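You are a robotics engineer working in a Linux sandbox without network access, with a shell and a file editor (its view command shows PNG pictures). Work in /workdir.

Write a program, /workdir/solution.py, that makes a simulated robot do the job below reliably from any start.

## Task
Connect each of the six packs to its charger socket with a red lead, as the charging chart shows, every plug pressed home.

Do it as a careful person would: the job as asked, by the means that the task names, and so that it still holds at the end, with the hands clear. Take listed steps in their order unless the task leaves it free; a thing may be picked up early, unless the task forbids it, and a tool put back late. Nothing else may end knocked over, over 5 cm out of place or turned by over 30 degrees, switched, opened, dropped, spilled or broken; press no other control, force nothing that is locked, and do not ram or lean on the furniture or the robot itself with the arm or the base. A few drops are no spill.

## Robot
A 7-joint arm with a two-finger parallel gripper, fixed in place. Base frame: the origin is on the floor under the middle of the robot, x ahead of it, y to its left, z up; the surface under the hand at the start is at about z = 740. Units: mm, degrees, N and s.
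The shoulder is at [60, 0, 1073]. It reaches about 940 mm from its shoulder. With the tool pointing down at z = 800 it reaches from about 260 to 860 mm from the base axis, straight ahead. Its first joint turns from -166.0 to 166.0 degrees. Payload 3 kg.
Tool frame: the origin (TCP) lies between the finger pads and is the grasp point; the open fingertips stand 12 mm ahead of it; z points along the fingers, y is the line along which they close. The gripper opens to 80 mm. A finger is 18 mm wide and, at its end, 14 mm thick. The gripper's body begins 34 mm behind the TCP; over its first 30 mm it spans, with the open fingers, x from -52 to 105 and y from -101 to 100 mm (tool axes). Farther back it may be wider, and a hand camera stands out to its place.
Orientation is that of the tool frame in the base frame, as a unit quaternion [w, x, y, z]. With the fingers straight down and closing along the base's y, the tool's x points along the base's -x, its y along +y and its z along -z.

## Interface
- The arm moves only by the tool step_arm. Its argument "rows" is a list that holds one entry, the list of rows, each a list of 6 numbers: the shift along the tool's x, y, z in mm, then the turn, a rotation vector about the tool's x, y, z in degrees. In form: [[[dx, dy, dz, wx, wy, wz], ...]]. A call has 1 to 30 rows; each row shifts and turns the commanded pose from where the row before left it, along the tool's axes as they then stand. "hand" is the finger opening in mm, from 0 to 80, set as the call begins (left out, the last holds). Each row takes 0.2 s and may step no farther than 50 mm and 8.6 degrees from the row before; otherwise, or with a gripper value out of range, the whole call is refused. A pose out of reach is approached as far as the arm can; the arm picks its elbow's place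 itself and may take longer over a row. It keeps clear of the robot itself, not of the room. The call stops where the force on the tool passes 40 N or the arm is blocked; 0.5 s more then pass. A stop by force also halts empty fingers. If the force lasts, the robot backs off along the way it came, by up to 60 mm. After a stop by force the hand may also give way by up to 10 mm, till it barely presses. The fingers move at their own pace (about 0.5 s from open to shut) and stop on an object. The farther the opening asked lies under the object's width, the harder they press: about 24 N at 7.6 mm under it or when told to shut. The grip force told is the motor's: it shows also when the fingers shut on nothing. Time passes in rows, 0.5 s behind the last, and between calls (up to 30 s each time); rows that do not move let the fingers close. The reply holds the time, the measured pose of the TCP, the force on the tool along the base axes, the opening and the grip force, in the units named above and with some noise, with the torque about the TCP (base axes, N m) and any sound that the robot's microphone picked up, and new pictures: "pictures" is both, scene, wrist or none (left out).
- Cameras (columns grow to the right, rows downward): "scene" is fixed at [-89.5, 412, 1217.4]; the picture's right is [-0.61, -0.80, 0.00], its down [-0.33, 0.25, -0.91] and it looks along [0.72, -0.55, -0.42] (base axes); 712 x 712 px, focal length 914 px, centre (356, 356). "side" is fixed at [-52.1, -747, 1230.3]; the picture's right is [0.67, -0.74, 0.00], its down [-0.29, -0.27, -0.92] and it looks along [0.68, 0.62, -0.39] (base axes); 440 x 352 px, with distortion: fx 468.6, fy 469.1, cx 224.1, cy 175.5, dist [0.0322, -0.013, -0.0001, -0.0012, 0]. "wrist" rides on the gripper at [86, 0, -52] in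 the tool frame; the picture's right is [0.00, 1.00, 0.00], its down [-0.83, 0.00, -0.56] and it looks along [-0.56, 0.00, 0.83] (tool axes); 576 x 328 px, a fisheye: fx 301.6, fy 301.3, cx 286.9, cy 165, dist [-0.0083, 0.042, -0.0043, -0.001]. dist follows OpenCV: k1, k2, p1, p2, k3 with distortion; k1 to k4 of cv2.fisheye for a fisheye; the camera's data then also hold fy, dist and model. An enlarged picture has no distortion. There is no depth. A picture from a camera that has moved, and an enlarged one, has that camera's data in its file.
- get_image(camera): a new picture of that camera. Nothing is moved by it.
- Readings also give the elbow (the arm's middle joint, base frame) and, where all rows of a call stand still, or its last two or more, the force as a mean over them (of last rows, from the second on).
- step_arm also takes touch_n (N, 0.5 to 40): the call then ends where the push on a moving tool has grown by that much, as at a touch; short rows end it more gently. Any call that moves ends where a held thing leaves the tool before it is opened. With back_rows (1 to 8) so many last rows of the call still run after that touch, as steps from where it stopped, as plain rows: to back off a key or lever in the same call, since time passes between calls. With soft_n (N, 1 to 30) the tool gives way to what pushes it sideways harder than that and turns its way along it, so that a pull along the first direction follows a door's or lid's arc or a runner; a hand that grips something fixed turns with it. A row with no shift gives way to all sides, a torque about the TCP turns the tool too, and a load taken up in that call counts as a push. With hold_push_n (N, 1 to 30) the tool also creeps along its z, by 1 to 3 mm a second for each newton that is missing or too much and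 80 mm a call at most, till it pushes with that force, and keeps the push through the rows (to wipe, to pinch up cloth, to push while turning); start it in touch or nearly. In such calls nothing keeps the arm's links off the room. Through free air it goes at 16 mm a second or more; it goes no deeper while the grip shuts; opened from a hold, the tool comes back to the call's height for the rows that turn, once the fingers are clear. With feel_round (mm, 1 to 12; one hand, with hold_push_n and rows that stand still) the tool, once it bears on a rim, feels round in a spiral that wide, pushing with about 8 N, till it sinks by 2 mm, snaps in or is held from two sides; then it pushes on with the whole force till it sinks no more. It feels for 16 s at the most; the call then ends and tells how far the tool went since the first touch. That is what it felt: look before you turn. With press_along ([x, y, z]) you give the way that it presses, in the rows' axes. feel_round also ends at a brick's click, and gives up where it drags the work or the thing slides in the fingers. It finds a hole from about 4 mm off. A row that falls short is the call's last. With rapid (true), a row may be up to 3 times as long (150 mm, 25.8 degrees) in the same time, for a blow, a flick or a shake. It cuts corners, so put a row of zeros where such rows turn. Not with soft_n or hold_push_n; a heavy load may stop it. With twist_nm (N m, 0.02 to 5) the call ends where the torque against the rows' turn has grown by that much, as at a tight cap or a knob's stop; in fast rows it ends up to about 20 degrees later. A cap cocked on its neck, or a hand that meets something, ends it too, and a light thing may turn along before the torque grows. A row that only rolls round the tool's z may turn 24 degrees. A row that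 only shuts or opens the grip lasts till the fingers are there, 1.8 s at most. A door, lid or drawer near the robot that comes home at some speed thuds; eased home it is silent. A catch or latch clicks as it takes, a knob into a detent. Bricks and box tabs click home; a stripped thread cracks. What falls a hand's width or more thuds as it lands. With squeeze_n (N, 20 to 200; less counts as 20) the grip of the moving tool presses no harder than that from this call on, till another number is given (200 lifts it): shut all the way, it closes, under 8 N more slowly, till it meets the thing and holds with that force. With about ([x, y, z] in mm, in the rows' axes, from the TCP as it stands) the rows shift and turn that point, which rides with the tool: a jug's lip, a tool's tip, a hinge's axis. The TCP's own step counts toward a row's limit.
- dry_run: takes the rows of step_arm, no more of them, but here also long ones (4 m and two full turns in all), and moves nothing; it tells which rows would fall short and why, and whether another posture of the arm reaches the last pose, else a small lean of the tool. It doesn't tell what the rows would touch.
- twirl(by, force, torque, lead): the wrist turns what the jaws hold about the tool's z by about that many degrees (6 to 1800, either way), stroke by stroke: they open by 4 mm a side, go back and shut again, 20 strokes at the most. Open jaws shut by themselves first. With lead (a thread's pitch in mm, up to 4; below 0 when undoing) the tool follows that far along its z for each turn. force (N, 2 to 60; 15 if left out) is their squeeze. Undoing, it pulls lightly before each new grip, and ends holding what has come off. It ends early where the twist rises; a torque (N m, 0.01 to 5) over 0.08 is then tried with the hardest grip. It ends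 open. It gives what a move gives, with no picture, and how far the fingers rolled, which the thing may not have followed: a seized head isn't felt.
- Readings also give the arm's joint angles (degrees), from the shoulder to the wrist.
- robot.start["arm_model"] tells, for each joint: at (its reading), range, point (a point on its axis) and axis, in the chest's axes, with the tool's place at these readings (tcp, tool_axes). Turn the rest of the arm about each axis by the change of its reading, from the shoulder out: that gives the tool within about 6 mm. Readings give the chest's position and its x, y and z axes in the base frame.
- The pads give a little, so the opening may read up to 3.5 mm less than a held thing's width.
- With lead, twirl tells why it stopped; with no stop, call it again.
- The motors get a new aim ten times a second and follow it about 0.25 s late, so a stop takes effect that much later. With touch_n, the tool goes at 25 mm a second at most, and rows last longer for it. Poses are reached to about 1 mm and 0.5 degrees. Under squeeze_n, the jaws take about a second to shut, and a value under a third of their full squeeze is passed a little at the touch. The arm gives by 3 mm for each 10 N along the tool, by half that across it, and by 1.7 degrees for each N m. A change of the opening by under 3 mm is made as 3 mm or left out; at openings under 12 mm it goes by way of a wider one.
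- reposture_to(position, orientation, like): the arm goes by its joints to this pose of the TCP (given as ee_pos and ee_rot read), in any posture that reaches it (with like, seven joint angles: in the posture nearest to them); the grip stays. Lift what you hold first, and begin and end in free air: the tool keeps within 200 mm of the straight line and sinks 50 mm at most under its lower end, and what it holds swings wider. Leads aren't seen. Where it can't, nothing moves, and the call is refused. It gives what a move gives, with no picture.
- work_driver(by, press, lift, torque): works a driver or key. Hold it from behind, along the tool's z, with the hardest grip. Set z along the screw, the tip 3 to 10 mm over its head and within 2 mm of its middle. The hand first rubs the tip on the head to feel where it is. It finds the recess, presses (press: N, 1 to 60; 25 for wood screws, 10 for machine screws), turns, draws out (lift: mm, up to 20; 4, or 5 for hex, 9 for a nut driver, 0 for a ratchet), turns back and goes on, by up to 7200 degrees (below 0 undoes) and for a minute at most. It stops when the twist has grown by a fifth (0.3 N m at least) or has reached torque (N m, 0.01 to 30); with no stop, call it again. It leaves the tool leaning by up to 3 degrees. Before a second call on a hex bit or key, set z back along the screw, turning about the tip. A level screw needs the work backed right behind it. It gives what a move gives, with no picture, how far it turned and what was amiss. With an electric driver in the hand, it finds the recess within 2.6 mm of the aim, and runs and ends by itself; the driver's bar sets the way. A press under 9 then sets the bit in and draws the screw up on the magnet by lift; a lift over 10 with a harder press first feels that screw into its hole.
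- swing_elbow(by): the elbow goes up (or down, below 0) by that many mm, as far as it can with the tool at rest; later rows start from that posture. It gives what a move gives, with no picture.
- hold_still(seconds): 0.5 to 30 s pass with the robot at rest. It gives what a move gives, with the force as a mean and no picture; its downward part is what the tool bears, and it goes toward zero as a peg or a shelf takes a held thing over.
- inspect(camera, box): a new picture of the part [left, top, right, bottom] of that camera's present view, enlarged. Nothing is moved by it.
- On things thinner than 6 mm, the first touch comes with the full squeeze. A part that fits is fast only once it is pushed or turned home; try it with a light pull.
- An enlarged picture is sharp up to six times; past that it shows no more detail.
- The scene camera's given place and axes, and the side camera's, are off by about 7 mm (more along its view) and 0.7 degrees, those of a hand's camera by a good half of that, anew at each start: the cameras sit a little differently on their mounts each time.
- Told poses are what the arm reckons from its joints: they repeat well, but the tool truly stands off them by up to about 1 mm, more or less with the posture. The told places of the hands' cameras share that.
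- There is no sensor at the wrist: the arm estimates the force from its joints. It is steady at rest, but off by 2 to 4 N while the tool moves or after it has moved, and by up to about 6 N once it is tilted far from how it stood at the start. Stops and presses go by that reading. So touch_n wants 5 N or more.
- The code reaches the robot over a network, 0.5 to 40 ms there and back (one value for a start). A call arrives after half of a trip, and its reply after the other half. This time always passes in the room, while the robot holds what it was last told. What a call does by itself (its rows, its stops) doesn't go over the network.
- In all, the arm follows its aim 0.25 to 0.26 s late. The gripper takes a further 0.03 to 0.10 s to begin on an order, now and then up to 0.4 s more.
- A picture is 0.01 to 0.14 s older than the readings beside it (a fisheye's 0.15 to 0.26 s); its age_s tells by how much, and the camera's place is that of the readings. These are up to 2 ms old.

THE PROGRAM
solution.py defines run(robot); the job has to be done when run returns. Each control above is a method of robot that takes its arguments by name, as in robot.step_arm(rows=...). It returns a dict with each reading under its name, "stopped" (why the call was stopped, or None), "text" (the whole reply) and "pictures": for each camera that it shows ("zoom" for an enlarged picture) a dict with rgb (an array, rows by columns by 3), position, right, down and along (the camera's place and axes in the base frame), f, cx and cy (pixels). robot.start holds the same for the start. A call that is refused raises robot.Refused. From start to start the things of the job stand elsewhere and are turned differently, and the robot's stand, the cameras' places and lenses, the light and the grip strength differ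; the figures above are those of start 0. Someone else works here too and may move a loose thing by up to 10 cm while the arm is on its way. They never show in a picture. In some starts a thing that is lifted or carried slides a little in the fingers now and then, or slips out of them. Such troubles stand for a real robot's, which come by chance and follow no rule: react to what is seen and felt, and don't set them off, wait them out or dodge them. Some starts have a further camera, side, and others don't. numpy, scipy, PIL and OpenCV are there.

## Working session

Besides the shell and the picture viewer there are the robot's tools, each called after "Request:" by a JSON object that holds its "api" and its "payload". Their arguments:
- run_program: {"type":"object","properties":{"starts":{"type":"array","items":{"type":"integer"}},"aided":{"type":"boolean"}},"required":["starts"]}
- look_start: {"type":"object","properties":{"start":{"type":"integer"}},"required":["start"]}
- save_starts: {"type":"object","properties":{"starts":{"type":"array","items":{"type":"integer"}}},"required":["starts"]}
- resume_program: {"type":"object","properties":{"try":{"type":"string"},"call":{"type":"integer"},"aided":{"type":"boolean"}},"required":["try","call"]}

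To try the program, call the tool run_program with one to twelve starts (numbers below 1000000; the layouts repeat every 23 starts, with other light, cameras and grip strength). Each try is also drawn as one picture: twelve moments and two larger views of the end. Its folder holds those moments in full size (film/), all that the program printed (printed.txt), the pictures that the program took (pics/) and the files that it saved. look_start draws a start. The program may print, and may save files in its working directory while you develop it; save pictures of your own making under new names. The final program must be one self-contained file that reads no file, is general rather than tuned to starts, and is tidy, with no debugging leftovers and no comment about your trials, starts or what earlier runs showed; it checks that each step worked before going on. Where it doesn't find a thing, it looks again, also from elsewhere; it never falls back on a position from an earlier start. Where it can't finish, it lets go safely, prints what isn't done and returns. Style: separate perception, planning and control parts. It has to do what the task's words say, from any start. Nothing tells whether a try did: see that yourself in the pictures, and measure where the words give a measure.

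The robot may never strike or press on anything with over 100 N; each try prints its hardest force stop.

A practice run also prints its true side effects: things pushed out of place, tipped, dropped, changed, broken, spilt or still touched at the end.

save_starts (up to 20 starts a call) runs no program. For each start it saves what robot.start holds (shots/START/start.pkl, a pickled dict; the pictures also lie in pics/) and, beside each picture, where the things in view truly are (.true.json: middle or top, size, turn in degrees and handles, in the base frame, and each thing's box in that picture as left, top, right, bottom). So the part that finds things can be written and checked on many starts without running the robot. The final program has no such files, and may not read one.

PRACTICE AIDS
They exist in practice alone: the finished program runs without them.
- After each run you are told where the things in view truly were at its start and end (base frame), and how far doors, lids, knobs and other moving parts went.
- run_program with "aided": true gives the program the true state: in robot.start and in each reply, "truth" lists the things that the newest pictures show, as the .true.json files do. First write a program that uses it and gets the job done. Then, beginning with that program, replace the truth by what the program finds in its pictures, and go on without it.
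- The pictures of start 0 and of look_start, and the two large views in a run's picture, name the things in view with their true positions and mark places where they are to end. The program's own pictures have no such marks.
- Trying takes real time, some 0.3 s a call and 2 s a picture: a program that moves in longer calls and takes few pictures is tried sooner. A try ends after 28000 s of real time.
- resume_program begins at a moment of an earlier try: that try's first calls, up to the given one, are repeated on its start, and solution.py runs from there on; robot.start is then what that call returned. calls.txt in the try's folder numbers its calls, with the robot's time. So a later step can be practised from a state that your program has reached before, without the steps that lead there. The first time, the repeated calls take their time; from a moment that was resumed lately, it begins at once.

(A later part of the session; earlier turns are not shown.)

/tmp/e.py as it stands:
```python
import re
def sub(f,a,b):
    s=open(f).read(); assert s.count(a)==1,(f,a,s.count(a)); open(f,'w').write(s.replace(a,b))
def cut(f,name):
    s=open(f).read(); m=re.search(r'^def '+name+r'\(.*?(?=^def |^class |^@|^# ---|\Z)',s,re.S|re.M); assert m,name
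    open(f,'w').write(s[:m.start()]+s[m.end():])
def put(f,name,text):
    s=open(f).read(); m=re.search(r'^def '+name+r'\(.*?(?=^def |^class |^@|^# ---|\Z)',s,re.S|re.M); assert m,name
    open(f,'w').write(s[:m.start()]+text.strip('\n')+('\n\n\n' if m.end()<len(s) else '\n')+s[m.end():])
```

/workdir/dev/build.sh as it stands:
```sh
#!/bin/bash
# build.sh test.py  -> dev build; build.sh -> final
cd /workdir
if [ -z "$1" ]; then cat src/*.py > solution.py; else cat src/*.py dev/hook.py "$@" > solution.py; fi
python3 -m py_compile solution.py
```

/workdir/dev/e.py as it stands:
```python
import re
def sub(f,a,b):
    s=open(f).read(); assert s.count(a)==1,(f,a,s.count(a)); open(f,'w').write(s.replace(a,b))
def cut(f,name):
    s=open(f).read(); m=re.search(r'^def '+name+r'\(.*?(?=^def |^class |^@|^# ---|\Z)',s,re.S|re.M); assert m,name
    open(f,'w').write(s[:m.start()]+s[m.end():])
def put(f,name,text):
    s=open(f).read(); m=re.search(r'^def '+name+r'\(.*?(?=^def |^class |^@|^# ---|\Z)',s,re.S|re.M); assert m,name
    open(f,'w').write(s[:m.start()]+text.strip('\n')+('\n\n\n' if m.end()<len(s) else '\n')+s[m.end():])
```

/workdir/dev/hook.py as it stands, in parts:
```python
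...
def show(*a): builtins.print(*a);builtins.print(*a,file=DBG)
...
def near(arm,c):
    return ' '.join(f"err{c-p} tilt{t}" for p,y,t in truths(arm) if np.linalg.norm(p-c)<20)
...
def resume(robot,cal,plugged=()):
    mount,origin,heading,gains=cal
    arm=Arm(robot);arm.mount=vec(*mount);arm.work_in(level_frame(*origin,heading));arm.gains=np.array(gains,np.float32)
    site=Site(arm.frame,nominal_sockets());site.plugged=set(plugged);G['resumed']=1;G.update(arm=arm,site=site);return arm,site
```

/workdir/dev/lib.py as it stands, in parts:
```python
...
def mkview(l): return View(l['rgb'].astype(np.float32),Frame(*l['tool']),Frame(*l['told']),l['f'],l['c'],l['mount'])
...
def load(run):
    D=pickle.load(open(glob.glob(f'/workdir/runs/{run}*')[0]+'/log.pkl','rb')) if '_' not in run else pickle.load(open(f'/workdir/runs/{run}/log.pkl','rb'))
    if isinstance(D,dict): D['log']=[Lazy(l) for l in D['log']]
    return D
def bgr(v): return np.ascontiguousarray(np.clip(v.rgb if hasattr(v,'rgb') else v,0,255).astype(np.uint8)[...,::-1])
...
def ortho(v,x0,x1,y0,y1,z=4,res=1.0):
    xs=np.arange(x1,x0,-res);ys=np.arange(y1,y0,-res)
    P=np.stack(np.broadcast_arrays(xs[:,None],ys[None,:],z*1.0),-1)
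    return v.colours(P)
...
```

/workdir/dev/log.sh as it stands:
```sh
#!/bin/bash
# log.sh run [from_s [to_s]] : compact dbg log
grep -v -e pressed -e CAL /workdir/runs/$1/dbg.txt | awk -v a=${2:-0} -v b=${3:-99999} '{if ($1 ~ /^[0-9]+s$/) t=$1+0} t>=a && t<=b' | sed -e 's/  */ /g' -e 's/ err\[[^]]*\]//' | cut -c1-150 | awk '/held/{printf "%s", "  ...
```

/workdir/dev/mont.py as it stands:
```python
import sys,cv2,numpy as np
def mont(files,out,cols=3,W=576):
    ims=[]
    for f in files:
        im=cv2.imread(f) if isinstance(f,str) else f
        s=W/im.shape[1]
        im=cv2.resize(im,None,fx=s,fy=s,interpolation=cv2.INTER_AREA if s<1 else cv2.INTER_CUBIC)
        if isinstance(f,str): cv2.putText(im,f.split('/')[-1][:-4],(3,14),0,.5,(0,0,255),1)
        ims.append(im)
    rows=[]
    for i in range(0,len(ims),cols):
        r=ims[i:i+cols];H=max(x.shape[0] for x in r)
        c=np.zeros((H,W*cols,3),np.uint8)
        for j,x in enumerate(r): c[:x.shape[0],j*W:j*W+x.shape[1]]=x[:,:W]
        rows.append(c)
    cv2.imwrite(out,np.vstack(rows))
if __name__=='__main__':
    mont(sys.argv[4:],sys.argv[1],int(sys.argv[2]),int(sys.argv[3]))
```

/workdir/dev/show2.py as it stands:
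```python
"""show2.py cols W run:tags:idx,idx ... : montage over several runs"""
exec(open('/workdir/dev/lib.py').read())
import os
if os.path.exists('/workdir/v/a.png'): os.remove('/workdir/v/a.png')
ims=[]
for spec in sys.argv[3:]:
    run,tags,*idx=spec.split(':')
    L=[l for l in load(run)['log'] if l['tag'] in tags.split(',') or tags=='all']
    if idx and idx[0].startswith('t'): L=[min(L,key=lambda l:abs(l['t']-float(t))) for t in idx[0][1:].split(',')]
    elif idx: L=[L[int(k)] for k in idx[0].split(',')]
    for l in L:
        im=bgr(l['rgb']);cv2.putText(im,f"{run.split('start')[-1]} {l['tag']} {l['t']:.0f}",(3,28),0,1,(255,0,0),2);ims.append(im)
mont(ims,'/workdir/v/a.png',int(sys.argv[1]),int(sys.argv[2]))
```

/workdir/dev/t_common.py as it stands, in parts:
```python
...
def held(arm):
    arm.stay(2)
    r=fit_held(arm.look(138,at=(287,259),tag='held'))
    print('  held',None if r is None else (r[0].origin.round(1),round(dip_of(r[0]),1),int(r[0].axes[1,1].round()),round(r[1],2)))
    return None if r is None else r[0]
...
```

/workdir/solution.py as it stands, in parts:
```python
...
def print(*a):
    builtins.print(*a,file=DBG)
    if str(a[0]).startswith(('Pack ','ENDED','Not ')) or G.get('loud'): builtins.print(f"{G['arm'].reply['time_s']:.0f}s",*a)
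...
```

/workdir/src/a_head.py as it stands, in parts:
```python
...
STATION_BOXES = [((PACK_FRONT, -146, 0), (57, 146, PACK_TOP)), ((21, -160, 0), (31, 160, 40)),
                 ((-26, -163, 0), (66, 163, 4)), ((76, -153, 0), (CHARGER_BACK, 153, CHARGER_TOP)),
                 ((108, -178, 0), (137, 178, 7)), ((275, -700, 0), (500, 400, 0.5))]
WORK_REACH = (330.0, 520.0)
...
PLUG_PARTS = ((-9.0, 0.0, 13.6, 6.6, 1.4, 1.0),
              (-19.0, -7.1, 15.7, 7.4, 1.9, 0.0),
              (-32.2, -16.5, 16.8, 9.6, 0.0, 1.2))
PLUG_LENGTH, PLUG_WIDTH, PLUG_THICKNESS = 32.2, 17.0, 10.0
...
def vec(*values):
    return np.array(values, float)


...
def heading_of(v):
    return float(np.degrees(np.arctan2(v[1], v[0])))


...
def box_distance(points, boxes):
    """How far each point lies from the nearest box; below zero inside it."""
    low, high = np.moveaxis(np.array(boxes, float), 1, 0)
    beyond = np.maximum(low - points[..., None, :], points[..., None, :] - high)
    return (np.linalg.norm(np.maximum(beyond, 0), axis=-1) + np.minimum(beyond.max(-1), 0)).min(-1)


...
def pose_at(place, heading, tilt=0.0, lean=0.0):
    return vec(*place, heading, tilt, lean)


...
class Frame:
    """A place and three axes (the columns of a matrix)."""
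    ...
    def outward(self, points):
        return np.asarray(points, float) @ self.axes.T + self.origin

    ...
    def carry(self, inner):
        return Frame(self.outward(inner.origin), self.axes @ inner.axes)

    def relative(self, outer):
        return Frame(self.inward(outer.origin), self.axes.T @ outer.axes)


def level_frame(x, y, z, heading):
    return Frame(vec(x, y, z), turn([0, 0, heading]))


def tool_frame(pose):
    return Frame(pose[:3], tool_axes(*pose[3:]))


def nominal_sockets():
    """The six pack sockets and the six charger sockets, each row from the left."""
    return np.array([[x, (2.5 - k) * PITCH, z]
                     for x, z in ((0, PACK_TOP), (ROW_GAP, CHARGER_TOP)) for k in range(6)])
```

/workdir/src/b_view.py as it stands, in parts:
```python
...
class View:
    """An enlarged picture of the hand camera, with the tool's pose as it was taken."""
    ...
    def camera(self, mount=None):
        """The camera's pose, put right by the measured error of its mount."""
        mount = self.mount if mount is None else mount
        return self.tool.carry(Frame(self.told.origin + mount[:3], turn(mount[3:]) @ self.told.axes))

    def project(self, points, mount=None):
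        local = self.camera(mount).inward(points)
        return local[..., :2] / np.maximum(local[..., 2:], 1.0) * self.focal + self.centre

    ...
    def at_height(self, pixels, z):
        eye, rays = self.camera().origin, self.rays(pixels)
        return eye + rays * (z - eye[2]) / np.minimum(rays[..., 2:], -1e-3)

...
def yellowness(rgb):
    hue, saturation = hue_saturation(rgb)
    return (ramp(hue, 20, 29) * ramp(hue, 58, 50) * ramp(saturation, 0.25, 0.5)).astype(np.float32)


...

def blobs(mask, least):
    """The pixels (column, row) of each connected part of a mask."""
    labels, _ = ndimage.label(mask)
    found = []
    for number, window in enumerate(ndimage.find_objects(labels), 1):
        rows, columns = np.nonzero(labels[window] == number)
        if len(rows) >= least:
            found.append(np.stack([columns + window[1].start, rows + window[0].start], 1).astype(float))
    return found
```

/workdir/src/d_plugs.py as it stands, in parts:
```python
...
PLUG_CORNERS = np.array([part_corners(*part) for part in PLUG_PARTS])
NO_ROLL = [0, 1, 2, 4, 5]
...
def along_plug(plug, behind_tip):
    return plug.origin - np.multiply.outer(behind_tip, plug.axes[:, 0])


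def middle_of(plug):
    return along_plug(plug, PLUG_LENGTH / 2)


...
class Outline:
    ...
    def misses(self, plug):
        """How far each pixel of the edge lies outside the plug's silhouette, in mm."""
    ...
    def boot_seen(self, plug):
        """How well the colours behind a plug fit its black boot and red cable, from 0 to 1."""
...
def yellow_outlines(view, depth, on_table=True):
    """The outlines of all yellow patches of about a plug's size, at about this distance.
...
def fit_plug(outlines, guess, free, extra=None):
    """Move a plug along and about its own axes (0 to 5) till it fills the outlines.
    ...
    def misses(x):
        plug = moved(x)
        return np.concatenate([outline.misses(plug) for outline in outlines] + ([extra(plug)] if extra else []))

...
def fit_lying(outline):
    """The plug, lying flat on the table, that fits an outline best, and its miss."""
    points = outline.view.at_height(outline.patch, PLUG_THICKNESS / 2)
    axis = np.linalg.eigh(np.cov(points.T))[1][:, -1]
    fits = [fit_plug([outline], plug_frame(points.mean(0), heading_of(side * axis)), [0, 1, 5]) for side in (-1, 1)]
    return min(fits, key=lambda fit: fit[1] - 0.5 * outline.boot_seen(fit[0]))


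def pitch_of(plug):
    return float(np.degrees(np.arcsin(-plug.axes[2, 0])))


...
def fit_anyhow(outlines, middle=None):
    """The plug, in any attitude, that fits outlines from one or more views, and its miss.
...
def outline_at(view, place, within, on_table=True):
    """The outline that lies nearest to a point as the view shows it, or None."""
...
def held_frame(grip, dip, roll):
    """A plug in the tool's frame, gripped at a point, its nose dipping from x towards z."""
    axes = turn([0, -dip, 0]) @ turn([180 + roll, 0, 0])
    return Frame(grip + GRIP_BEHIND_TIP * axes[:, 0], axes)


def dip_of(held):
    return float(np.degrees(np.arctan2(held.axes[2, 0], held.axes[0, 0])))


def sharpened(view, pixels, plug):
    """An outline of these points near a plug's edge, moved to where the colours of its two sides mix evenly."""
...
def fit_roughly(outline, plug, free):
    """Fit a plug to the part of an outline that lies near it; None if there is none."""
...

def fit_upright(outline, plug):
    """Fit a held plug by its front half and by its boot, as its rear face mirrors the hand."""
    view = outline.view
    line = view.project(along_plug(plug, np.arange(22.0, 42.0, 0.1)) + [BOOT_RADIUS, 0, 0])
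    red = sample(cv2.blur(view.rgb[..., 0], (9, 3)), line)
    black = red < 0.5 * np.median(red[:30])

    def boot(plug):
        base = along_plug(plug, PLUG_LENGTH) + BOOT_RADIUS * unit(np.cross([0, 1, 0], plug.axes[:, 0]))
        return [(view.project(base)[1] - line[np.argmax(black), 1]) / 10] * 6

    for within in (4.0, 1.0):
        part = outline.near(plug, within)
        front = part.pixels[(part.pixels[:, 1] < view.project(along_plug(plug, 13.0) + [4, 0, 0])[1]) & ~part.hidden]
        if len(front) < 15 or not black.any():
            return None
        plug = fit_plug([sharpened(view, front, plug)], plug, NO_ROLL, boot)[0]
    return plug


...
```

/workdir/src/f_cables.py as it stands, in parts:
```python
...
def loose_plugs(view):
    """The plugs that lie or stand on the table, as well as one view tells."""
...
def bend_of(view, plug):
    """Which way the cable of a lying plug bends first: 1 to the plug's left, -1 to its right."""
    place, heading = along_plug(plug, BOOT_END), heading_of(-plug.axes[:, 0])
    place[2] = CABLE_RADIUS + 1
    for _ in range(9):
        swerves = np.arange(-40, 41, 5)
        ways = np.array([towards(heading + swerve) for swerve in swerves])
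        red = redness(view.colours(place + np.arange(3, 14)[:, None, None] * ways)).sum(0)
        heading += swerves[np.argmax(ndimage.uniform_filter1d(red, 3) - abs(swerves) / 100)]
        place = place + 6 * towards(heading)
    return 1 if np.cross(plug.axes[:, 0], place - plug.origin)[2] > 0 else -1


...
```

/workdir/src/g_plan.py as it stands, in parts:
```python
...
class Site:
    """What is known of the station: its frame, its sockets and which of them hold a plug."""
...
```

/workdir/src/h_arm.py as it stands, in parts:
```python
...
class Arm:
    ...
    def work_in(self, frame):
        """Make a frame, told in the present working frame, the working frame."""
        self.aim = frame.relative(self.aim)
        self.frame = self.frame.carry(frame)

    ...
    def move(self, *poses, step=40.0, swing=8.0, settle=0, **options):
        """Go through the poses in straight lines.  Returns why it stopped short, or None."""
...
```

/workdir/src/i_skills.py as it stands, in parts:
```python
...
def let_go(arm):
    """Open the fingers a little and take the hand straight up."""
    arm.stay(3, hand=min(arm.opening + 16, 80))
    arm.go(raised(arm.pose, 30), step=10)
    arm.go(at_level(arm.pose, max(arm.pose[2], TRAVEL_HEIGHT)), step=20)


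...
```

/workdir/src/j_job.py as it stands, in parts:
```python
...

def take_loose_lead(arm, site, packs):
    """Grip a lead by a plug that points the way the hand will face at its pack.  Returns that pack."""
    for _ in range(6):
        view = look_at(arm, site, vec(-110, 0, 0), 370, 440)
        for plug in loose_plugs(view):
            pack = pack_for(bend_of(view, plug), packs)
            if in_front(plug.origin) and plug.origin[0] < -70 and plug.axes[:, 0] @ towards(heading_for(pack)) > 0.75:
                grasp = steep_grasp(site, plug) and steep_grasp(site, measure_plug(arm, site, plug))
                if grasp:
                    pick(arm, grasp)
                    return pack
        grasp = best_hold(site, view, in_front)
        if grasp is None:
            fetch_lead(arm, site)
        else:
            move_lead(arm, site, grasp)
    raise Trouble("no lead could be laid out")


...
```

Request:
{"api": "resume_program", "payload": {"try": "041_start3", "call": 161}}

```text
start 3: the program crashed; ended at 282 s after 2 calls; force stops 0; side effects: ch lead0 a is still touched; picture: runs/043_start3/film.png
truly, at the start (base frame, mm): charging lead middle [692.0, 113.0, 743.0]; yellow plug middle [581.0, 140.0, 745.0], turned -120.0 degrees; charging lead middle [669.0, 202.0, 743.0]; yellow plug middle [772.0, 202.0, 745.0], turned -90.0 degrees; yellow plug middle [566.0, 202.0, 745.0], turned -90.0 degrees; charging lead middle [713.0, 289.0, 743.0]; yellow plug middle [815.0, 301.0, 745.0], turned -84.0 degrees; yellow plug middle [610.0, 278.0, 745.0], turned -84.0 degrees; charging lead middle [598.0, -237.0, 746.0]; yellow plug middle [696.0, -254.0, 745.0], turned -105.0 degrees; yellow plug middle [496.0, -201.0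, 745.0], turned -105.0 degrees; charging lead middle [658.0, -258.0, 743.0]; yellow plug middle [761.0, -268.0, 745.0], turned -96.0 degrees; yellow plug middle [556.0, -248.0, 745.0], turned -96.0 degrees; charging lead middle [689.0, -319.0, 743.0]; yellow plug middle [792.0, -321.0, 745.0], turned -91.0 degrees
truly, at the end (base frame, mm): charging lead middle [422.0, 16.0, 788.0]; yellow plug middle [371.0, 108.0, 787.0], turned -180.0 degrees; yellow plug middle [444.0, -92.0, 749.0], turned -146.0 degrees; charging lead middle [669.0, 202.0, 743.0]; yellow plug middle [772.0, 202.0, 745.0], turned -90.0 degrees; yellow plug middle [566.0, 202.0, 745.0], turned -90.0 degrees; charging lead middle [713.0, 289.0, 743.0]; yellow plug middle [815.0, 301.0, 745.0], turned -84.0 degrees; yellow plug middle [610.0, 278.0, 745.0], turned -84.0 degrees; charging lead middle [629.0, -30.0, 837.0]; yellow plug middle [569.0, -68.0, 784.0], turned -1.0 degrees; yellow plug middle [666.0, 32.0, 802.0], turned -180.0 degrees; charging lead middle [657.0, -258.0, 743.0]; yellow plug middle [761.0, -268.0, 745.0], turned -96.0 degrees; yellow plug middle [554.0, -248.0, 745.0], turned -96.0 degrees; charging lead middle [689.0, -319.0, 743.0]
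281s a [-198.4  147.3   60. ] [90.3 15.  -0. ] [131.6, -13.8, -114.9, 167.3, 35.7, 3.4, 69.8] [189.1, -32.0, 1372.1]
282s swung [-198.2  147.5   60. ] [90.3 15.  -0. ] [155.3, -8.8, -133.1, 164.0, 59.8, 8.7, 52.0] [180.1, 10.9, 1377.1]
282s ['elbow: [180.1, 10.9, 1377.1]', 'out of reach, approached as far as the arm can: row 1', 'chest position: [0.1, 0.1, 1072.9]', 'chest axes: [[1.0, 0.0, 0.0], [0.0, 1.0, 0.0], [0.0, 0.0, 1.0]]']
END 
Traceback (most recent call last):
  File "solution.py", line 1534, in run
    _run(robot)
    ~~~~^^^^^^^
  File "solution.py", line 1552, in _run
    arm.reply=robot.reposture_to(position=arm.reply['ee_pos'],orientation=arm.reply['ee_rot'],like=[16,0,0,j[3],0,30,100]);J('rep');print(arm.reply['text'].split('\n')[-4:])
              ~~~~~~~~~~~~~~~~~~^^^^^^^^^^^^^^^^^^^^^^^^^^^^^^^^^^^^^^^^^^^^^^^^^^^^^^^^^^^^^^^^^^^^^^^^^^^^^^^^^^^^^^^^^^
Refused: it found no way there; nothing moved
```

```bash
cd /workdir; cat > dev/t_a.py <<'E'
def _run(robot):
    arm,site=resume(robot,([-0.948, 1.577, 2.466, -0.63, 0.395, -0.08], [568.89, -41.98, 740.89], 0.046, [1.0027, 0.9878, 1.0101]),(3,7))
    G['loud']=1
    let_go(arm)
    arm.work_in(arm.frame.relative(level_frame(0,0,741,0)))
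    J=lambda:' '.join(f"{arm.reply['joint angles'][k]:.0f}" for k in (0,1,4,6))
    def reset():
        T=arm.frame.carry(tool_frame(pose_at((450,0,300),180,20)));x,y,z,w=Rotation.from_matrix(T.axes).as_quat()
        t=arm.reply['time_s']
        arm.reply=robot.reposture_to(position=T.origin.tolist(),orientation=[w,x,y,z],like=[0,-20,0,150,0,60,0]);arm.aim=arm.tool
        return f"{arm.reply['time_s']-t:.1f}s"
    for (x,y,h) in ((385,85,90),(385,-85,90),(410,0,120),(435,85,90),(385,-110,270)):
        out=[reset(),J()]
        for k,p in enumerate(((x,y,175,h,46),(x,y,20,h,46),(x,y,60,h,15),(x,y+20,30,h,-30),(x,y,30,h,0),(x,y,60,h,15),(x,y+20,30,h,-20),(x,y,60,h,15),(x,y,120,h,15),(x-20,0,250,h,0),(x+135,0,70,h,0))):
            arm.move(vec(*p,0),step=25);bad='out of reach' in arm.reply['text']
            if bad: arm.aim=arm.tool
            out.append(J()+('!' if bad else ''))
        show((x,y,h),' | '.join(out))
E
dev/build.sh dev/t_a.py
```

```text
(no output)
```

Request:
{"api": "resume_program", "payload": {"try": "041_start3", "call": 161}}

```text
start 3: the program ran to its end; ended at 400 s after 63 calls; force stops 0; side effects: none; picture: runs/044_start3/film.png
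truly, at the start (base frame, mm): charging lead middle [692.0, 113.0, 743.0]; yellow plug middle [581.0, 140.0, 745.0], turned -120.0 degrees; charging lead middle [669.0, 202.0, 743.0]; yellow plug middle [772.0, 202.0, 745.0], turned -90.0 degrees; yellow plug middle [566.0, 202.0, 745.0], turned -90.0 degrees; charging lead middle [713.0, 289.0, 743.0]; yellow plug middle [815.0, 301.0, 745.0], turned -84.0 degrees; yellow plug middle [610.0, 278.0, 745.0], turned -84.0 degrees; charging lead middle [598.0, -237.0, 746.0]; yellow plug middle [696.0, -254.0, 745.0], turned -105.0 degrees; yellow plug middle [496.0, -201.0, 745.0], turned -105.0 degrees; charging lead middle [658.0, -258.0, 743.0]; yellow plug middle [761.0, -268.0, 745.0], turned -96.0 degrees; yellow plug middle [556.0, -248.0, 745.0], turned -96.0 degrees; charging lead middle [689.0, -319.0, 743.0]; yellow plug middle [792.0, -321.0, 745.0], turned -91.0 degrees
truly, at the end (base frame, mm): charging lead middle [426.0, 22.0, 744.0]; yellow plug middle [356.0, 100.0, 745.0], turned -153.0 degrees; yellow plug middle [445.0, -91.0, 745.0], turned -154.0 degrees; charging lead middle [669.0, 202.0, 743.0]; yellow plug middle [772.0, 202.0, 745.0], turned -90.0 degrees; yellow plug middle [566.0, 202.0, 745.0], turned -90.0 degrees; charging lead middle [713.0, 289.0, 743.0]; yellow plug middle [815.0, 301.0, 745.0], turned -84.0 degrees; yellow plug middle [610.0, 278.0, 745.0], turned -84.0 degrees; charging lead middle [629.0, -30.0, 837.0]; yellow plug middle [569.0, -68.0, 784.0], turned -1.0 degrees; yellow plug middle [666.0, 32.0, 802.0], turned -180.0 degrees; charging lead middle [657.0, -258.0, 743.0]; yellow plug middle [761.0, -268.0, 745.0], turned -96.0 degrees; yellow plug middle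 [554.0, -248.0, 745.0], turned -96.0 degrees; charging lead middle [689.0, -319.0, 743.0]
(385, 85, 90) 3.0s | 0 -13 0 0 | -1 -13 61 38 | 1 20 82 10 | 16 7 65 46 | 94 34 11 119 | 40 16 46 70 | 21 7 66 45 | 85 27 16 110 | 26 7 68 43 | 24 -8 38 69 | 1 -40 -1 91 | 1 16 0 90
(385, -85, 90) 2.8s | -3 -13 1 -1 | -19 -5 40 30 | -17 24 57 9 | -2 7 46 33 | 72 37 21 91 | -7 14 16 64 | -32 7 38 38 | 54 25 -16 109 | -33 7 39 38 | -33 -7 32 45 | -25 -44 23 73 | -36 20 -28 110
(410, 0, 120) 3.3s | -1 -13 0 -0 | -8 2 32 24 | -9 27 41 11 | 5 9 33 29 | 79 37 19 78 | 0 15 1 60 | -24 9 24 34 | 65 28 -22 99 | -28 10 23 35 | -28 -4 26 35 | -26 -37 21 44 | -31 22 -25 78
(435, 85, 90) 2.5s | -3 -13 0 -0 | -4 -6 62 39 | -2 24 79 14 | 15 11 56 51 | 84 36 6 118 | 40 19 38 75 | 21 11 57 51 | 75 29 11 111 | 24 11 58 50 | 25 -2 37 68 | 7 -28 -4 93 | 7 22 6 86
(385, -110, 270) 2.7s | 0 -13 -0 0 | -2 -14 -65 -39 | -2 20 -88 -8 | -18 8 -67 -47 | -88 30 3 -127 | -28 15 -21 -93 | 13 9 -60 -52 | -61 18 27 -140 | 20 10 -57 -54 | 19 -9 -52 -63 | 28 -44 -26 -70 | 40 21 32 -113
END
```

```bash
cd /workdir; grep -n -A32 '^def fit_held' runs/039_start0/solution.py | head -60; grep -n -A6 'def across_width' runs/039_start0/solution.py; dev/log.sh 039_start0 480 620; python3 - <<'E'
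exec(open('/workdir/dev/lib.py').read())
import glob,os
for r in sorted(os.listdir('runs')):
    if r[:3] in('037','038','039','040','041') :
        try: L=load(r)['log']
        except Exception as e: continue
        T=[(i,round(l['t'])) for i,l in enumerate(L) if l['tag']=='measure_held' and l['opening']<13]
        if T: print(r,T)
E
```

```text
587:def fit_held(view, opening):
588-    """The plug between the fingers, in the tool's frame; None if it is not seen well."""
589-    view = View(view.rgb, level_frame(0, 0, 0, 0), view.told, view.focal, view.centre, view.mount)
590-    outline = outline_at(view, vec(0, 0, 13), 25, on_table=False)
591-    if outline is None:
592-        return None
593-
594-    def fitting(plug):
595-        if plug is None or abs(plug.origin[1]) > 3:
596-            return 0.0
597-        return (abs(outline.misses(plug)[~outline.hidden]) < 0.35).sum() * outline.spacing
598-
599-    rolls = (0, 180) if opening > 12.5 else (90, 270)
600-    plugs = [fit_roughly(outline, held_frame(vec(-4, 0, 7), dip, roll), NO_ROLL)
601-             for dip in (15, 40, 65) for roll in rolls]
602-    guesses = [fit_roughly(outline, held_frame(vec(-6, 0, 7), 90, roll), [0, 1, 2]) for roll in rolls]
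603-    upright = [fit_upright(outline, plug) for plug in guesses + [max(plugs, key=fitting)] if plug is not None]
604-    upright = max((plug for plug in upright if plug is not None and dip_of(plug) > 68), key=fitting, default=None)
605-    best = max(plugs, key=fitting)
606-    if fitting(upright) > max(30, 0.75 * fitting(best)):
607-        return Frame(upright.origin + [0.7, 0, 0], upright.axes)
608-    if fitting(best) < 35:
609-        return None
610-    part = outline.near(best, 0.8)
611-    first, last = view.project(along_plug(best, vec(17, 31)))[:, 1]
612-    shaded = (part.pixels[:, 1] > first) & (part.pixels[:, 1] < last)
613-    return fit_plug([sharpened(view, part.pixels[~shaded & ~part.hidden], best)], best, NO_ROLL)[0]
614-
615-
616-# ---------------------------------------------------------------------------
617-# Perception: the chart
618-# ---------------------------------------------------------------------------
619-
540:def across_width(held):
541-    return abs(held.axes[1, 1]) > 0.5
542-
543-
544-def sharpened(view, pixels, plug):
545-    """An outline of these points near a plug's edge, moved to where the colours of its two sides mix evenly."""
546-    def outline(points):

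481s TROUBLE in plug_into_charger the plug has shifted in the fingers [-110. 150. 60.1 141. 15. -0. ] 16.0
Not yet: the plug has shifted in the fingers.
501s plug [-50.2 164.5 19.8] h-19 p73 r27 tilt18
508s TROUBLE in pick the fingers did not shut on what they were meant to [-48.7 161.9 34.9 316.7 -0. -0. ] 3.2
Not yet: the fingers did not shut on what they were meant to.
531s plug [-67.5 189.9 19.7] h46 p59 r81 tilt32
545s pick [-69.7 191.9 34.1 82. 0. 0. ] w 9.3 dz0.3 24.6 d69 d4
555s TROUBLE in stand_up the plug would not stand upright in the fingers [-110. 150. 60. 82.1 15. 0. ] 9.3
Not yet: the plug would not stand upright in the fingers.
END p2:0.2/0 p3:0.2/1 p4:0.2/1 c2:0.2/0 c5:0.2/0
039_start0 [(65, 548), (66, 555)]
```

```bash
cd /workdir; python3 dev/show2.py 3 440 039_start0:measure_held:t548,555,475
```

```text
(no output)
```

View /workdir/v/a.png

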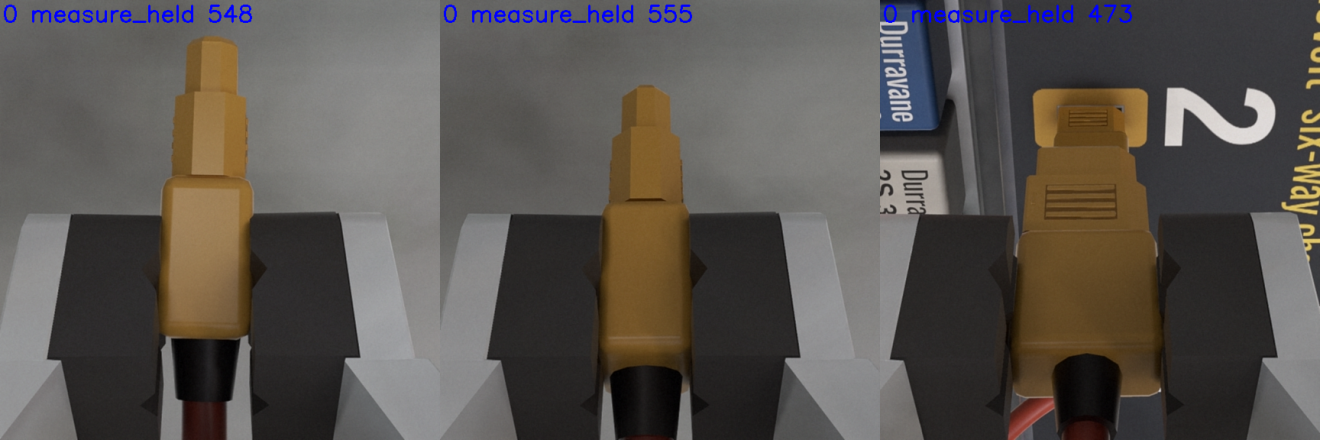

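```bash
cd /workdir; cat > /tmp/t.py <<'E'
exec(open('/workdir/dev/lib.py').read())
L=load('039_start0')['log'];ims=[]
for i in (65,66):
    v=mkview(L[i]);view = View(v.rgb, level_frame(0, 0, 0, 0), v.told, v.focal, v.centre, v.mount)
    outline = outline_at(view, vec(0, 0, 13), 25, on_table=False)
    def fitting(plug):
        if plug is None or abs(plug.origin[1]) > 3: return 0.0
        return (abs(outline.misses(plug)[~outline.hidden]) < 0.35).sum() * outline.spacing
    for roll in (90,270):
        for dip in (40,65,90):
            p=fit_roughly(outline, held_frame(vec(-4, 0, 7), dip, roll), NO_ROLL if dip<90 else [0,1,2])
            u=fit_upright(outline,p)
            print(i,roll,dip,p.origin,f'{dip_of(p):.0f} {fitting(p):.0f} |',u is not None and (u.origin,f'{dip_of(u):.1f} {fitting(u):.0f}',along_plug(u,24.5)))
E
python3 /tmp/t.py
```

```text
65 90 40 [18.48  1.21 25.36] 42 47 | (array([11.2 ,  1.03, 29.25]), '70.4 37', array([ 2.97, -0.09,  6.2 ]))
65 90 65 [11.49  1.11 30.42] 61 51 | (array([11.83,  0.94, 27.82]), '75.4 39', array([5.65, 0.95, 4.11]))
65 90 90 [ 2.59  0.44 34.86] 90 32 | (array([12.11,  1.02, 27.25]), '77.0 39', array([6.61, 0.75, 3.38]))
65 270 40 [24.31  1.24 14.58] 15 48 | (array([17.18,  1.29, 25.89]), '36.4 41', array([-2.51, -0.  , 11.36]))
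65 270 65 [19.09  1.4  24.69] 42 48 | (array([12.07,  1.16, 30.31]), '55.6 40', array([-1.74, -0.  , 10.11]))
65 270 90 [ 2.37  0.49 33.09] 90 34 | (array([10.7 ,  0.94, 29.64]), '69.9 41', array([2.3 , 0.76, 6.63]))
66 90 40 [18.42  0.21 12.21] 13 51 | (array([17.42,  0.05, 12.29]), '6.9 30', array([-6.9 ,  0.44,  9.36]))
66 90 65 [-1.05 -0.14 31.56] 81 48 | (array([ 5.19, -0.01, 23.86]), '91.2 21', array([ 5.7 ,  0.38, -0.64]))
66 90 90 [-3.51  0.01 32.97] 90 47 | (array([ 5.17, -0.03, 23.88]), '91.1 21', array([ 5.66,  0.35, -0.61]))
66 270 40 [19.36  0.25 11.17] 12 51 | (array([15.84, -0.21, 14.38]), '9.6 19', array([-8.28,  1.19, 10.3 ]))
66 270 65 [ 1.   -0.04 30.08] 77 47 | (array([ 3.84, -0.47, 25.24]), '89.4 34', array([3.57, 0.9 , 0.78]))
66 270 90 [-3.4   0.04 32.24] 90 43 | (array([ 3.02,  0.31, 26.26]), '87.8 34', array([ 2.09, -0.1 ,  1.79]))
```

```bash
cd /workdir; cat > dev/front.py <<'E'
"""front.py run:t,t ... : ortho views of the front area with found plugs"""
exec(open('/workdir/dev/lib.py').read())
ims=[]
for spec in sys.argv[1:]:
    run,ts=spec.split(':');L=[l for l in load(run)['log'] if l['tag']=='take_loose_lead']
    for t in ts.split(','):
        l=min(L,key=lambda l:abs(l['t']-float(t)));v=mkview(l)
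        im=bgr(ortho(v,-260,0,-220,220));s=''
        for p in loose_plugs(v):
            c=middle_of(p);cv2.circle(im,(int(220-p.origin[1]),int(-p.origin[0])),4,(255,0,0),2)
            s+=f" | {c[:2].round()} h{heading_of(p.axes[:,0]):.0f} p{pitch_of(p):.0f} b{bend_of(v,p)}"
        print(run,round(l['t']),s)
        cv2.putText(im,f"{run.split('start')[1]} {l['t']:.0f}",(3,250),0,.7,(255,0,0),2);ims.append(im)
mont(ims,'/workdir/v/a.png',4,380)
E
python3 dev/front.py 041_start3:65,235,262 041_start16:78,108,138,168,345 041_start9:652,762 041_start14:975,1108
```

```text
041_start3 65  | [-136.   94.] h89 p-0 b-1 | [-136. -121.] h-91 p-0 b-1 | [ -6. 245.] h180 p-0 b1 | [  14. -276.] h176 p-0 b-1 | [ 40. 322.] h-172 p-0 b1 | [ 195. -226.] h-2 p-0 b-1 | [208. 246.] h4 p-0 b1
041_start3 232  | [-157.  102.] h99 p-0 b1 | [-133. -119.] h-90 p-0 b-1 | [ -17. -206.] h172 p-0 b-1 | [ -5. 245.] h-178 p-0 b1 | [  14. -276.] h176 p-0 b-1 | [ 39. 322.] h-172 p-0 b1 | [ 195. -226.] h-2 p-0 b-1 | [208. 246.] h4 p-0 b1
041_start3 262  | [-203.  161.] h105 p-0 b-1 | [-122.  -50.] h-64 p-0 b1 | [ -5. 246.] h-178 p-0 b1 | [  13. -276.] h176 p-0 b-1 | [ 39. 322.] h-172 p-0 b1 | [ 194. -225.] h-2 p-0 b-1 | [206. 246.] h2 p-0 b1
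041_start16 74  | [-145.  109.] h99 p-0 b1 | [-132. -109.] h-91 p16 b-1 | [-67. 297.] h-178 p-0 b1 | [-15. 239.] h-180 p-0 b1 | [  -3. -308.] h-177 p-0 b-1
041_start16 104  | [-107.  180.] h86 p-0 b1 | [-105.  -26.] h-86 p-0 b-1 | [-67. 297.] h-179 p-0 b1 | [-14. 239.] h-180 p-0 b1 | [  -3. -308.] h-176 p-0 b-1
041_start16 136  | [-140.   93.] h96 p-0 b1 | [-135. -125.] h-90 p-0 b-1 | [-66. 298.] h-175 p-0 b1 | [-14. 240.] h-177 p-0 b1 | [  -2. -308.] h-177 p-0 b-1
041_start16 164  | [-107.  -44.] h-89 p22 b1 | [-105.  173.] h97 p-0 b1 | [-67. 297.] h-178 p-0 b1 | [-14. 239.] h-180 p-0 b1 | [  -3. -308.] h-174 p-0 b-1
041_start16 347  | [-189.   60.] h103 p23 b-1 | [-139. -119.] h-91 p35 b1 | [-66. 298.] h-177 p-0 b1 | [-14. 240.] h-180 p-0 b1 | [  -3. -309.] h-173 p-0 b-1
041_start9 651  | [-220.  129.] h158 p-0 b1 | [-36.  -3.] h-52 p-0 b-1 | [  21. -304.] h177 p-0 b-1
041_start9 763  | [-210.  156.] h101 p-0 b-1 | [-86. -38.] h-40 p-0 b1 | [  21. -304.] h180 p-0 b-1
041_start14 978  | [-137. -110.] h-90 p-0 b1 | [-126.  109.] h82 p-0 b-1
041_start14 1110  | [-110. -286.] h-92 p-0 b1 | [ -96. -122.] h102 p-0 b1
```

View /workdir/v/a.png

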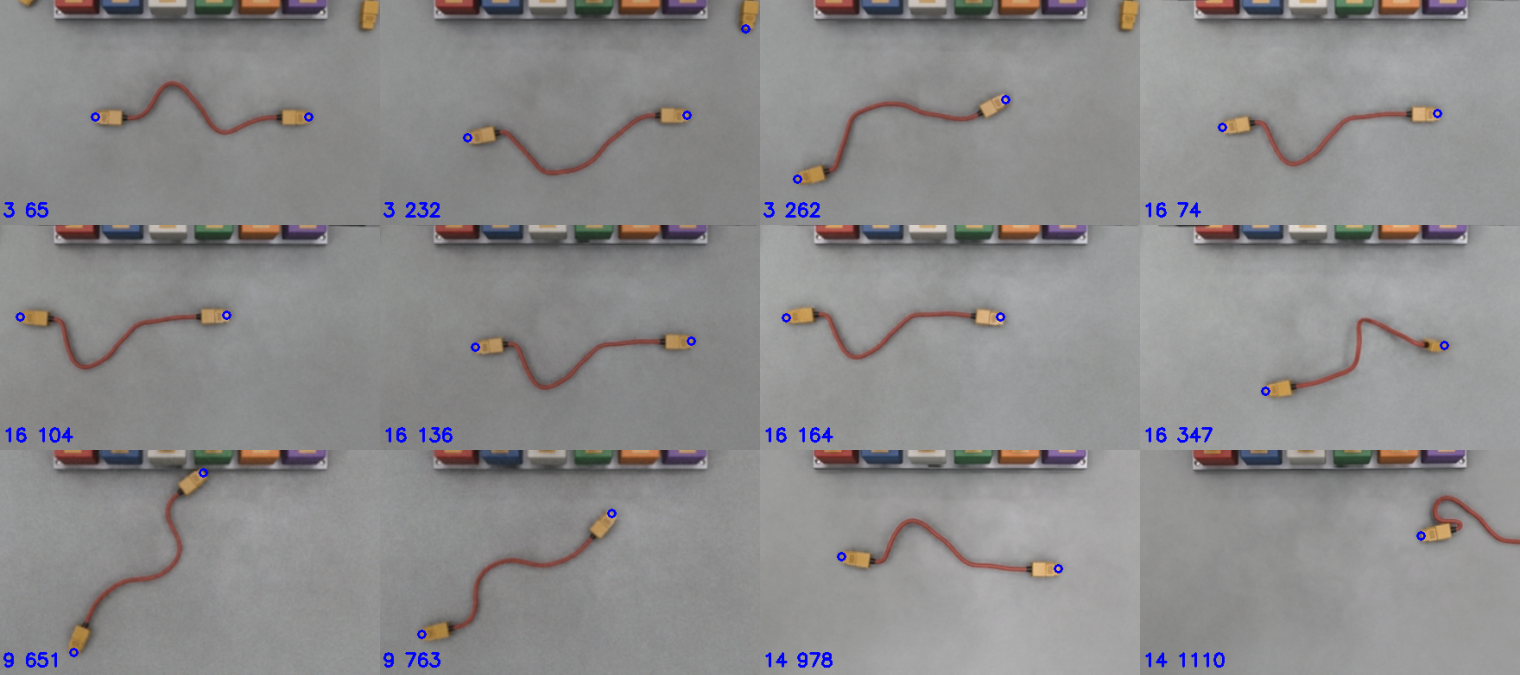

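```bash
cd /workdir; cp -r src /tmp/src_041; cat > /tmp/ed.py <<'E'
exec(open('/workdir/dev/e.py').read())
A,B,D,F,Gp,H,I,J=[f'/workdir/src/{n}.py' for n in 'a_head b_view d_plugs f_cables g_plan h_arm i_skills j_job'.split()]

# ---- perception
sub(B,'''def blobs(mask, least):''','''def black_out(view, shapes):
    """Blacken the yellow where convex shapes, each given by its corners, show in a view."""
    mask = np.zeros(view.rgb.shape[:2], np.uint8)
    for corners in shapes:
        cv2.fillConvexPoly(mask, cv2.convexHull(view.project(corners).round().astype(np.int32)), 1)
    view.rgb[(mask > 0) & ndimage.binary_dilation(yellowness(view.rgb) > 0.15)] = 0


def blobs(mask, least):''')

put(D,'fit_roughly','''
def reach_of(held):
    """How far a held plug stands out beyond the TCP."""
    return held.outward(PLUG_CORNERS[0])[:, 2].max() + PLUG_PARTS[0][5]


def across_width(held):
    return abs(held.axes[1, 1]) > 0.5


def fit_roughly(outline, plug, free, extra):
    """Fit a plug to the part of an outline that lies near it; None if there is none."""
    for within in (7.0, 1.2):
        part = outline.near(plug, within)
        if len(part.pixels) < 20:
            return None
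        plug = fit_plug([part], plug, free, extra)[0]
    return plug
''')
sub(D,'def fit_upright(outline, plug):','def fit_upright(outline, plug, extra):')
sub(D,'line[np.argmax(black), 1]) / 10] * 6','line[np.argmax(black), 1]) / 10] * 6 + extra(plug)')
put(D,'fit_held','''
def fit_held(view, reach=None):
    """The plug between the fingers, in the tool's frame; None if it is not seen well.

    A plug that is gripped across its thickness shows its narrow side, which does not
    tell its distance: for such a plug its reach beyond the TCP has to be given."""
    view = View(view.rgb, level_frame(0, 0, 0, 0), view.told, view.focal, view.centre, view.mount)
    outline = outline_at(view, vec(0, 0, 13), 25, on_table=False)
    if outline is None:
        return None

    def felt(plug):
        return [] if reach is None else [(reach_of(plug) - reach) / 4] * 30

    def fitting(plug):
        if plug is None or abs(plug.origin[1]) > 3 or (reach is not None and dip_of(plug) < 25):
            return 0.0
        return (abs(outline.misses(plug)[~outline.hidden]) < 0.35).sum() * outline.spacing

    rolls = (0, 180) if reach is None else (90, 270)
    plugs = [fit_roughly(outline, held_frame(vec(-4, 0, 7), dip, roll), NO_ROLL, felt)
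             for dip in (15, 40, 65) for roll in rolls]
    guesses = [fit_roughly(outline, held_frame(vec(-6, 0, 7), 90, roll), [0, 1, 2], felt) for roll in rolls]
    upright = [fit_upright(outline, plug, felt) for plug in guesses + [max(plugs, key=fitting)] if plug is not None]
    upright = max((plug for plug in upright if plug is not None and dip_of(plug) > 68), key=fitting, default=None)
    best = max(plugs, key=fitting)
    if fitting(upright) > max(30, 0.75 * fitting(best)):
        return Frame(upright.origin + [0.7, 0, 0], upright.axes)
    if fitting(best) < 35:
        return None
    part = outline.near(best, 0.8)
    first, last = view.project(along_plug(best, vec(17, 31)))[:, 1]
    shaded = (part.pixels[:, 1] > first) & (part.pixels[:, 1] < last)
    return fit_plug([sharpened(view, part.pixels[~shaded & ~part.hidden], best)], best, NO_ROLL, felt)[0]
''')

put(F,'loose_plugs','''
def resting_place(view, pixel):
    """Where a plug that shows at a pixel is, if it rests on the table or on the station."""
    points = view.at_height(pixel, np.arange(71.0, 4.0, -2.0)[:, None])
    on_station = box_distance(points, STATION_BOXES[:5]) < PLUG_THICKNESS / 2
    return points[np.argmax(on_station) if on_station.any() else -1]


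def loose_plugs(view):
    """The plugs that are in no socket, as well as one view tells."""
    plugs = []
    for outline in yellow_outlines(view, view.camera().origin[2]):
        place = resting_place(view, outline.patch.mean(0))
        if place[0] > WORK_REACH[0] or abs(place[1]) > WORK_REACH[1]:
            continue
        if place[2] > PLUG_THICKNESS:
            plug, miss = fit_anyhow([outline], place)
        else:
            plug, miss = fit_lying(outline)
            if miss > 0.45 or outline.boot_seen(plug) < 0.65:
                standing, its_miss = fit_anyhow([outline])
                if standing.axes[2, 0] < -0.25 and its_miss < 0.7 * miss:
                    plug, miss = standing, its_miss
        if miss < 0.9 and outline.boot_seen(plug) > 0.6:
            plugs.append(plug)
    return plugs
''')
sub(F,'"""Which way the cable of a lying plug bends first: 1 to the plug\'s left, -1 to its right."""','"""How far the first bend of a lying plug\'s cable goes to the plug\'s left."""')
sub(F,'return 1 if np.cross(plug.axes[:, 0], place - plug.origin)[2] > 0 else -1','return np.cross(plug.axes[:, 0], place - plug.origin)[2]')
E
python3 /tmp/ed.py; cat > /tmp/t.py <<'E'
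exec(open('/workdir/dev/lib.py').read())
L=load('039_start0')['log'];ims=[]
for i,rs in ((65,(26,28,30,32)),(66,(29,31,33))):
    for r in rs:
        p=fit_held(mkview(L[i]),r);print(i,r,p is not None and (p.origin,round(dip_of(p),1),reach_of(p).round(1),along_plug(p,24.5)))
E
python3 /tmp/t.py;sed -i 's/b{bend_of(v,p)}/b{bend_of(v,p):.0f}/; s/for p in loose_plugs(v):/for p in [p for p in loose_plugs(v) if p.origin[0]<-30]:/; s/v=mkview(l)/v=blacked(l)/' dev/front.py
cat >> dev/lib.py <<'E'
def site_of(l):
    s=Site(Frame(*l['frame']),nominal_sockets());s.plugged=set(l['plugged']);return s
def blacked(l):
    v=mkview(l);black_out(v,site_of(l).yellow_parts());return v
E
```

```text
65 26 (array([21.2 ,  1.41, 20.53]), 31.1, np.float64(26.0), array([0.26, 0.02, 7.89]))
65 28 (array([13.09,  1.  , 26.78]), 78.2, np.float64(28.0), array([8.09, 0.83, 2.79]))
65 30 (array([12.33,  1.09, 28.27]), 73.7, np.float64(30.0), array([5.47, 0.47, 4.76]))
65 32 (array([11.71,  0.99, 29.74]), 68.2, np.float64(32.0), array([2.6 , 0.75, 7.  ]))
66 29 (array([ 2.49, -0.14, 28.29]), 83.7, np.float64(29.0), array([-0.2 ,  0.23,  3.94]))
66 31 (array([ 1.37, -0.17, 29.91]), 80.0, np.float64(31.0), array([-2.86,  0.19,  5.78]))
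66 33 (array([ 0.33, -0.18, 31.53]), 76.0, np.float64(33.0), array([-5.62,  0.11,  7.77]))
```

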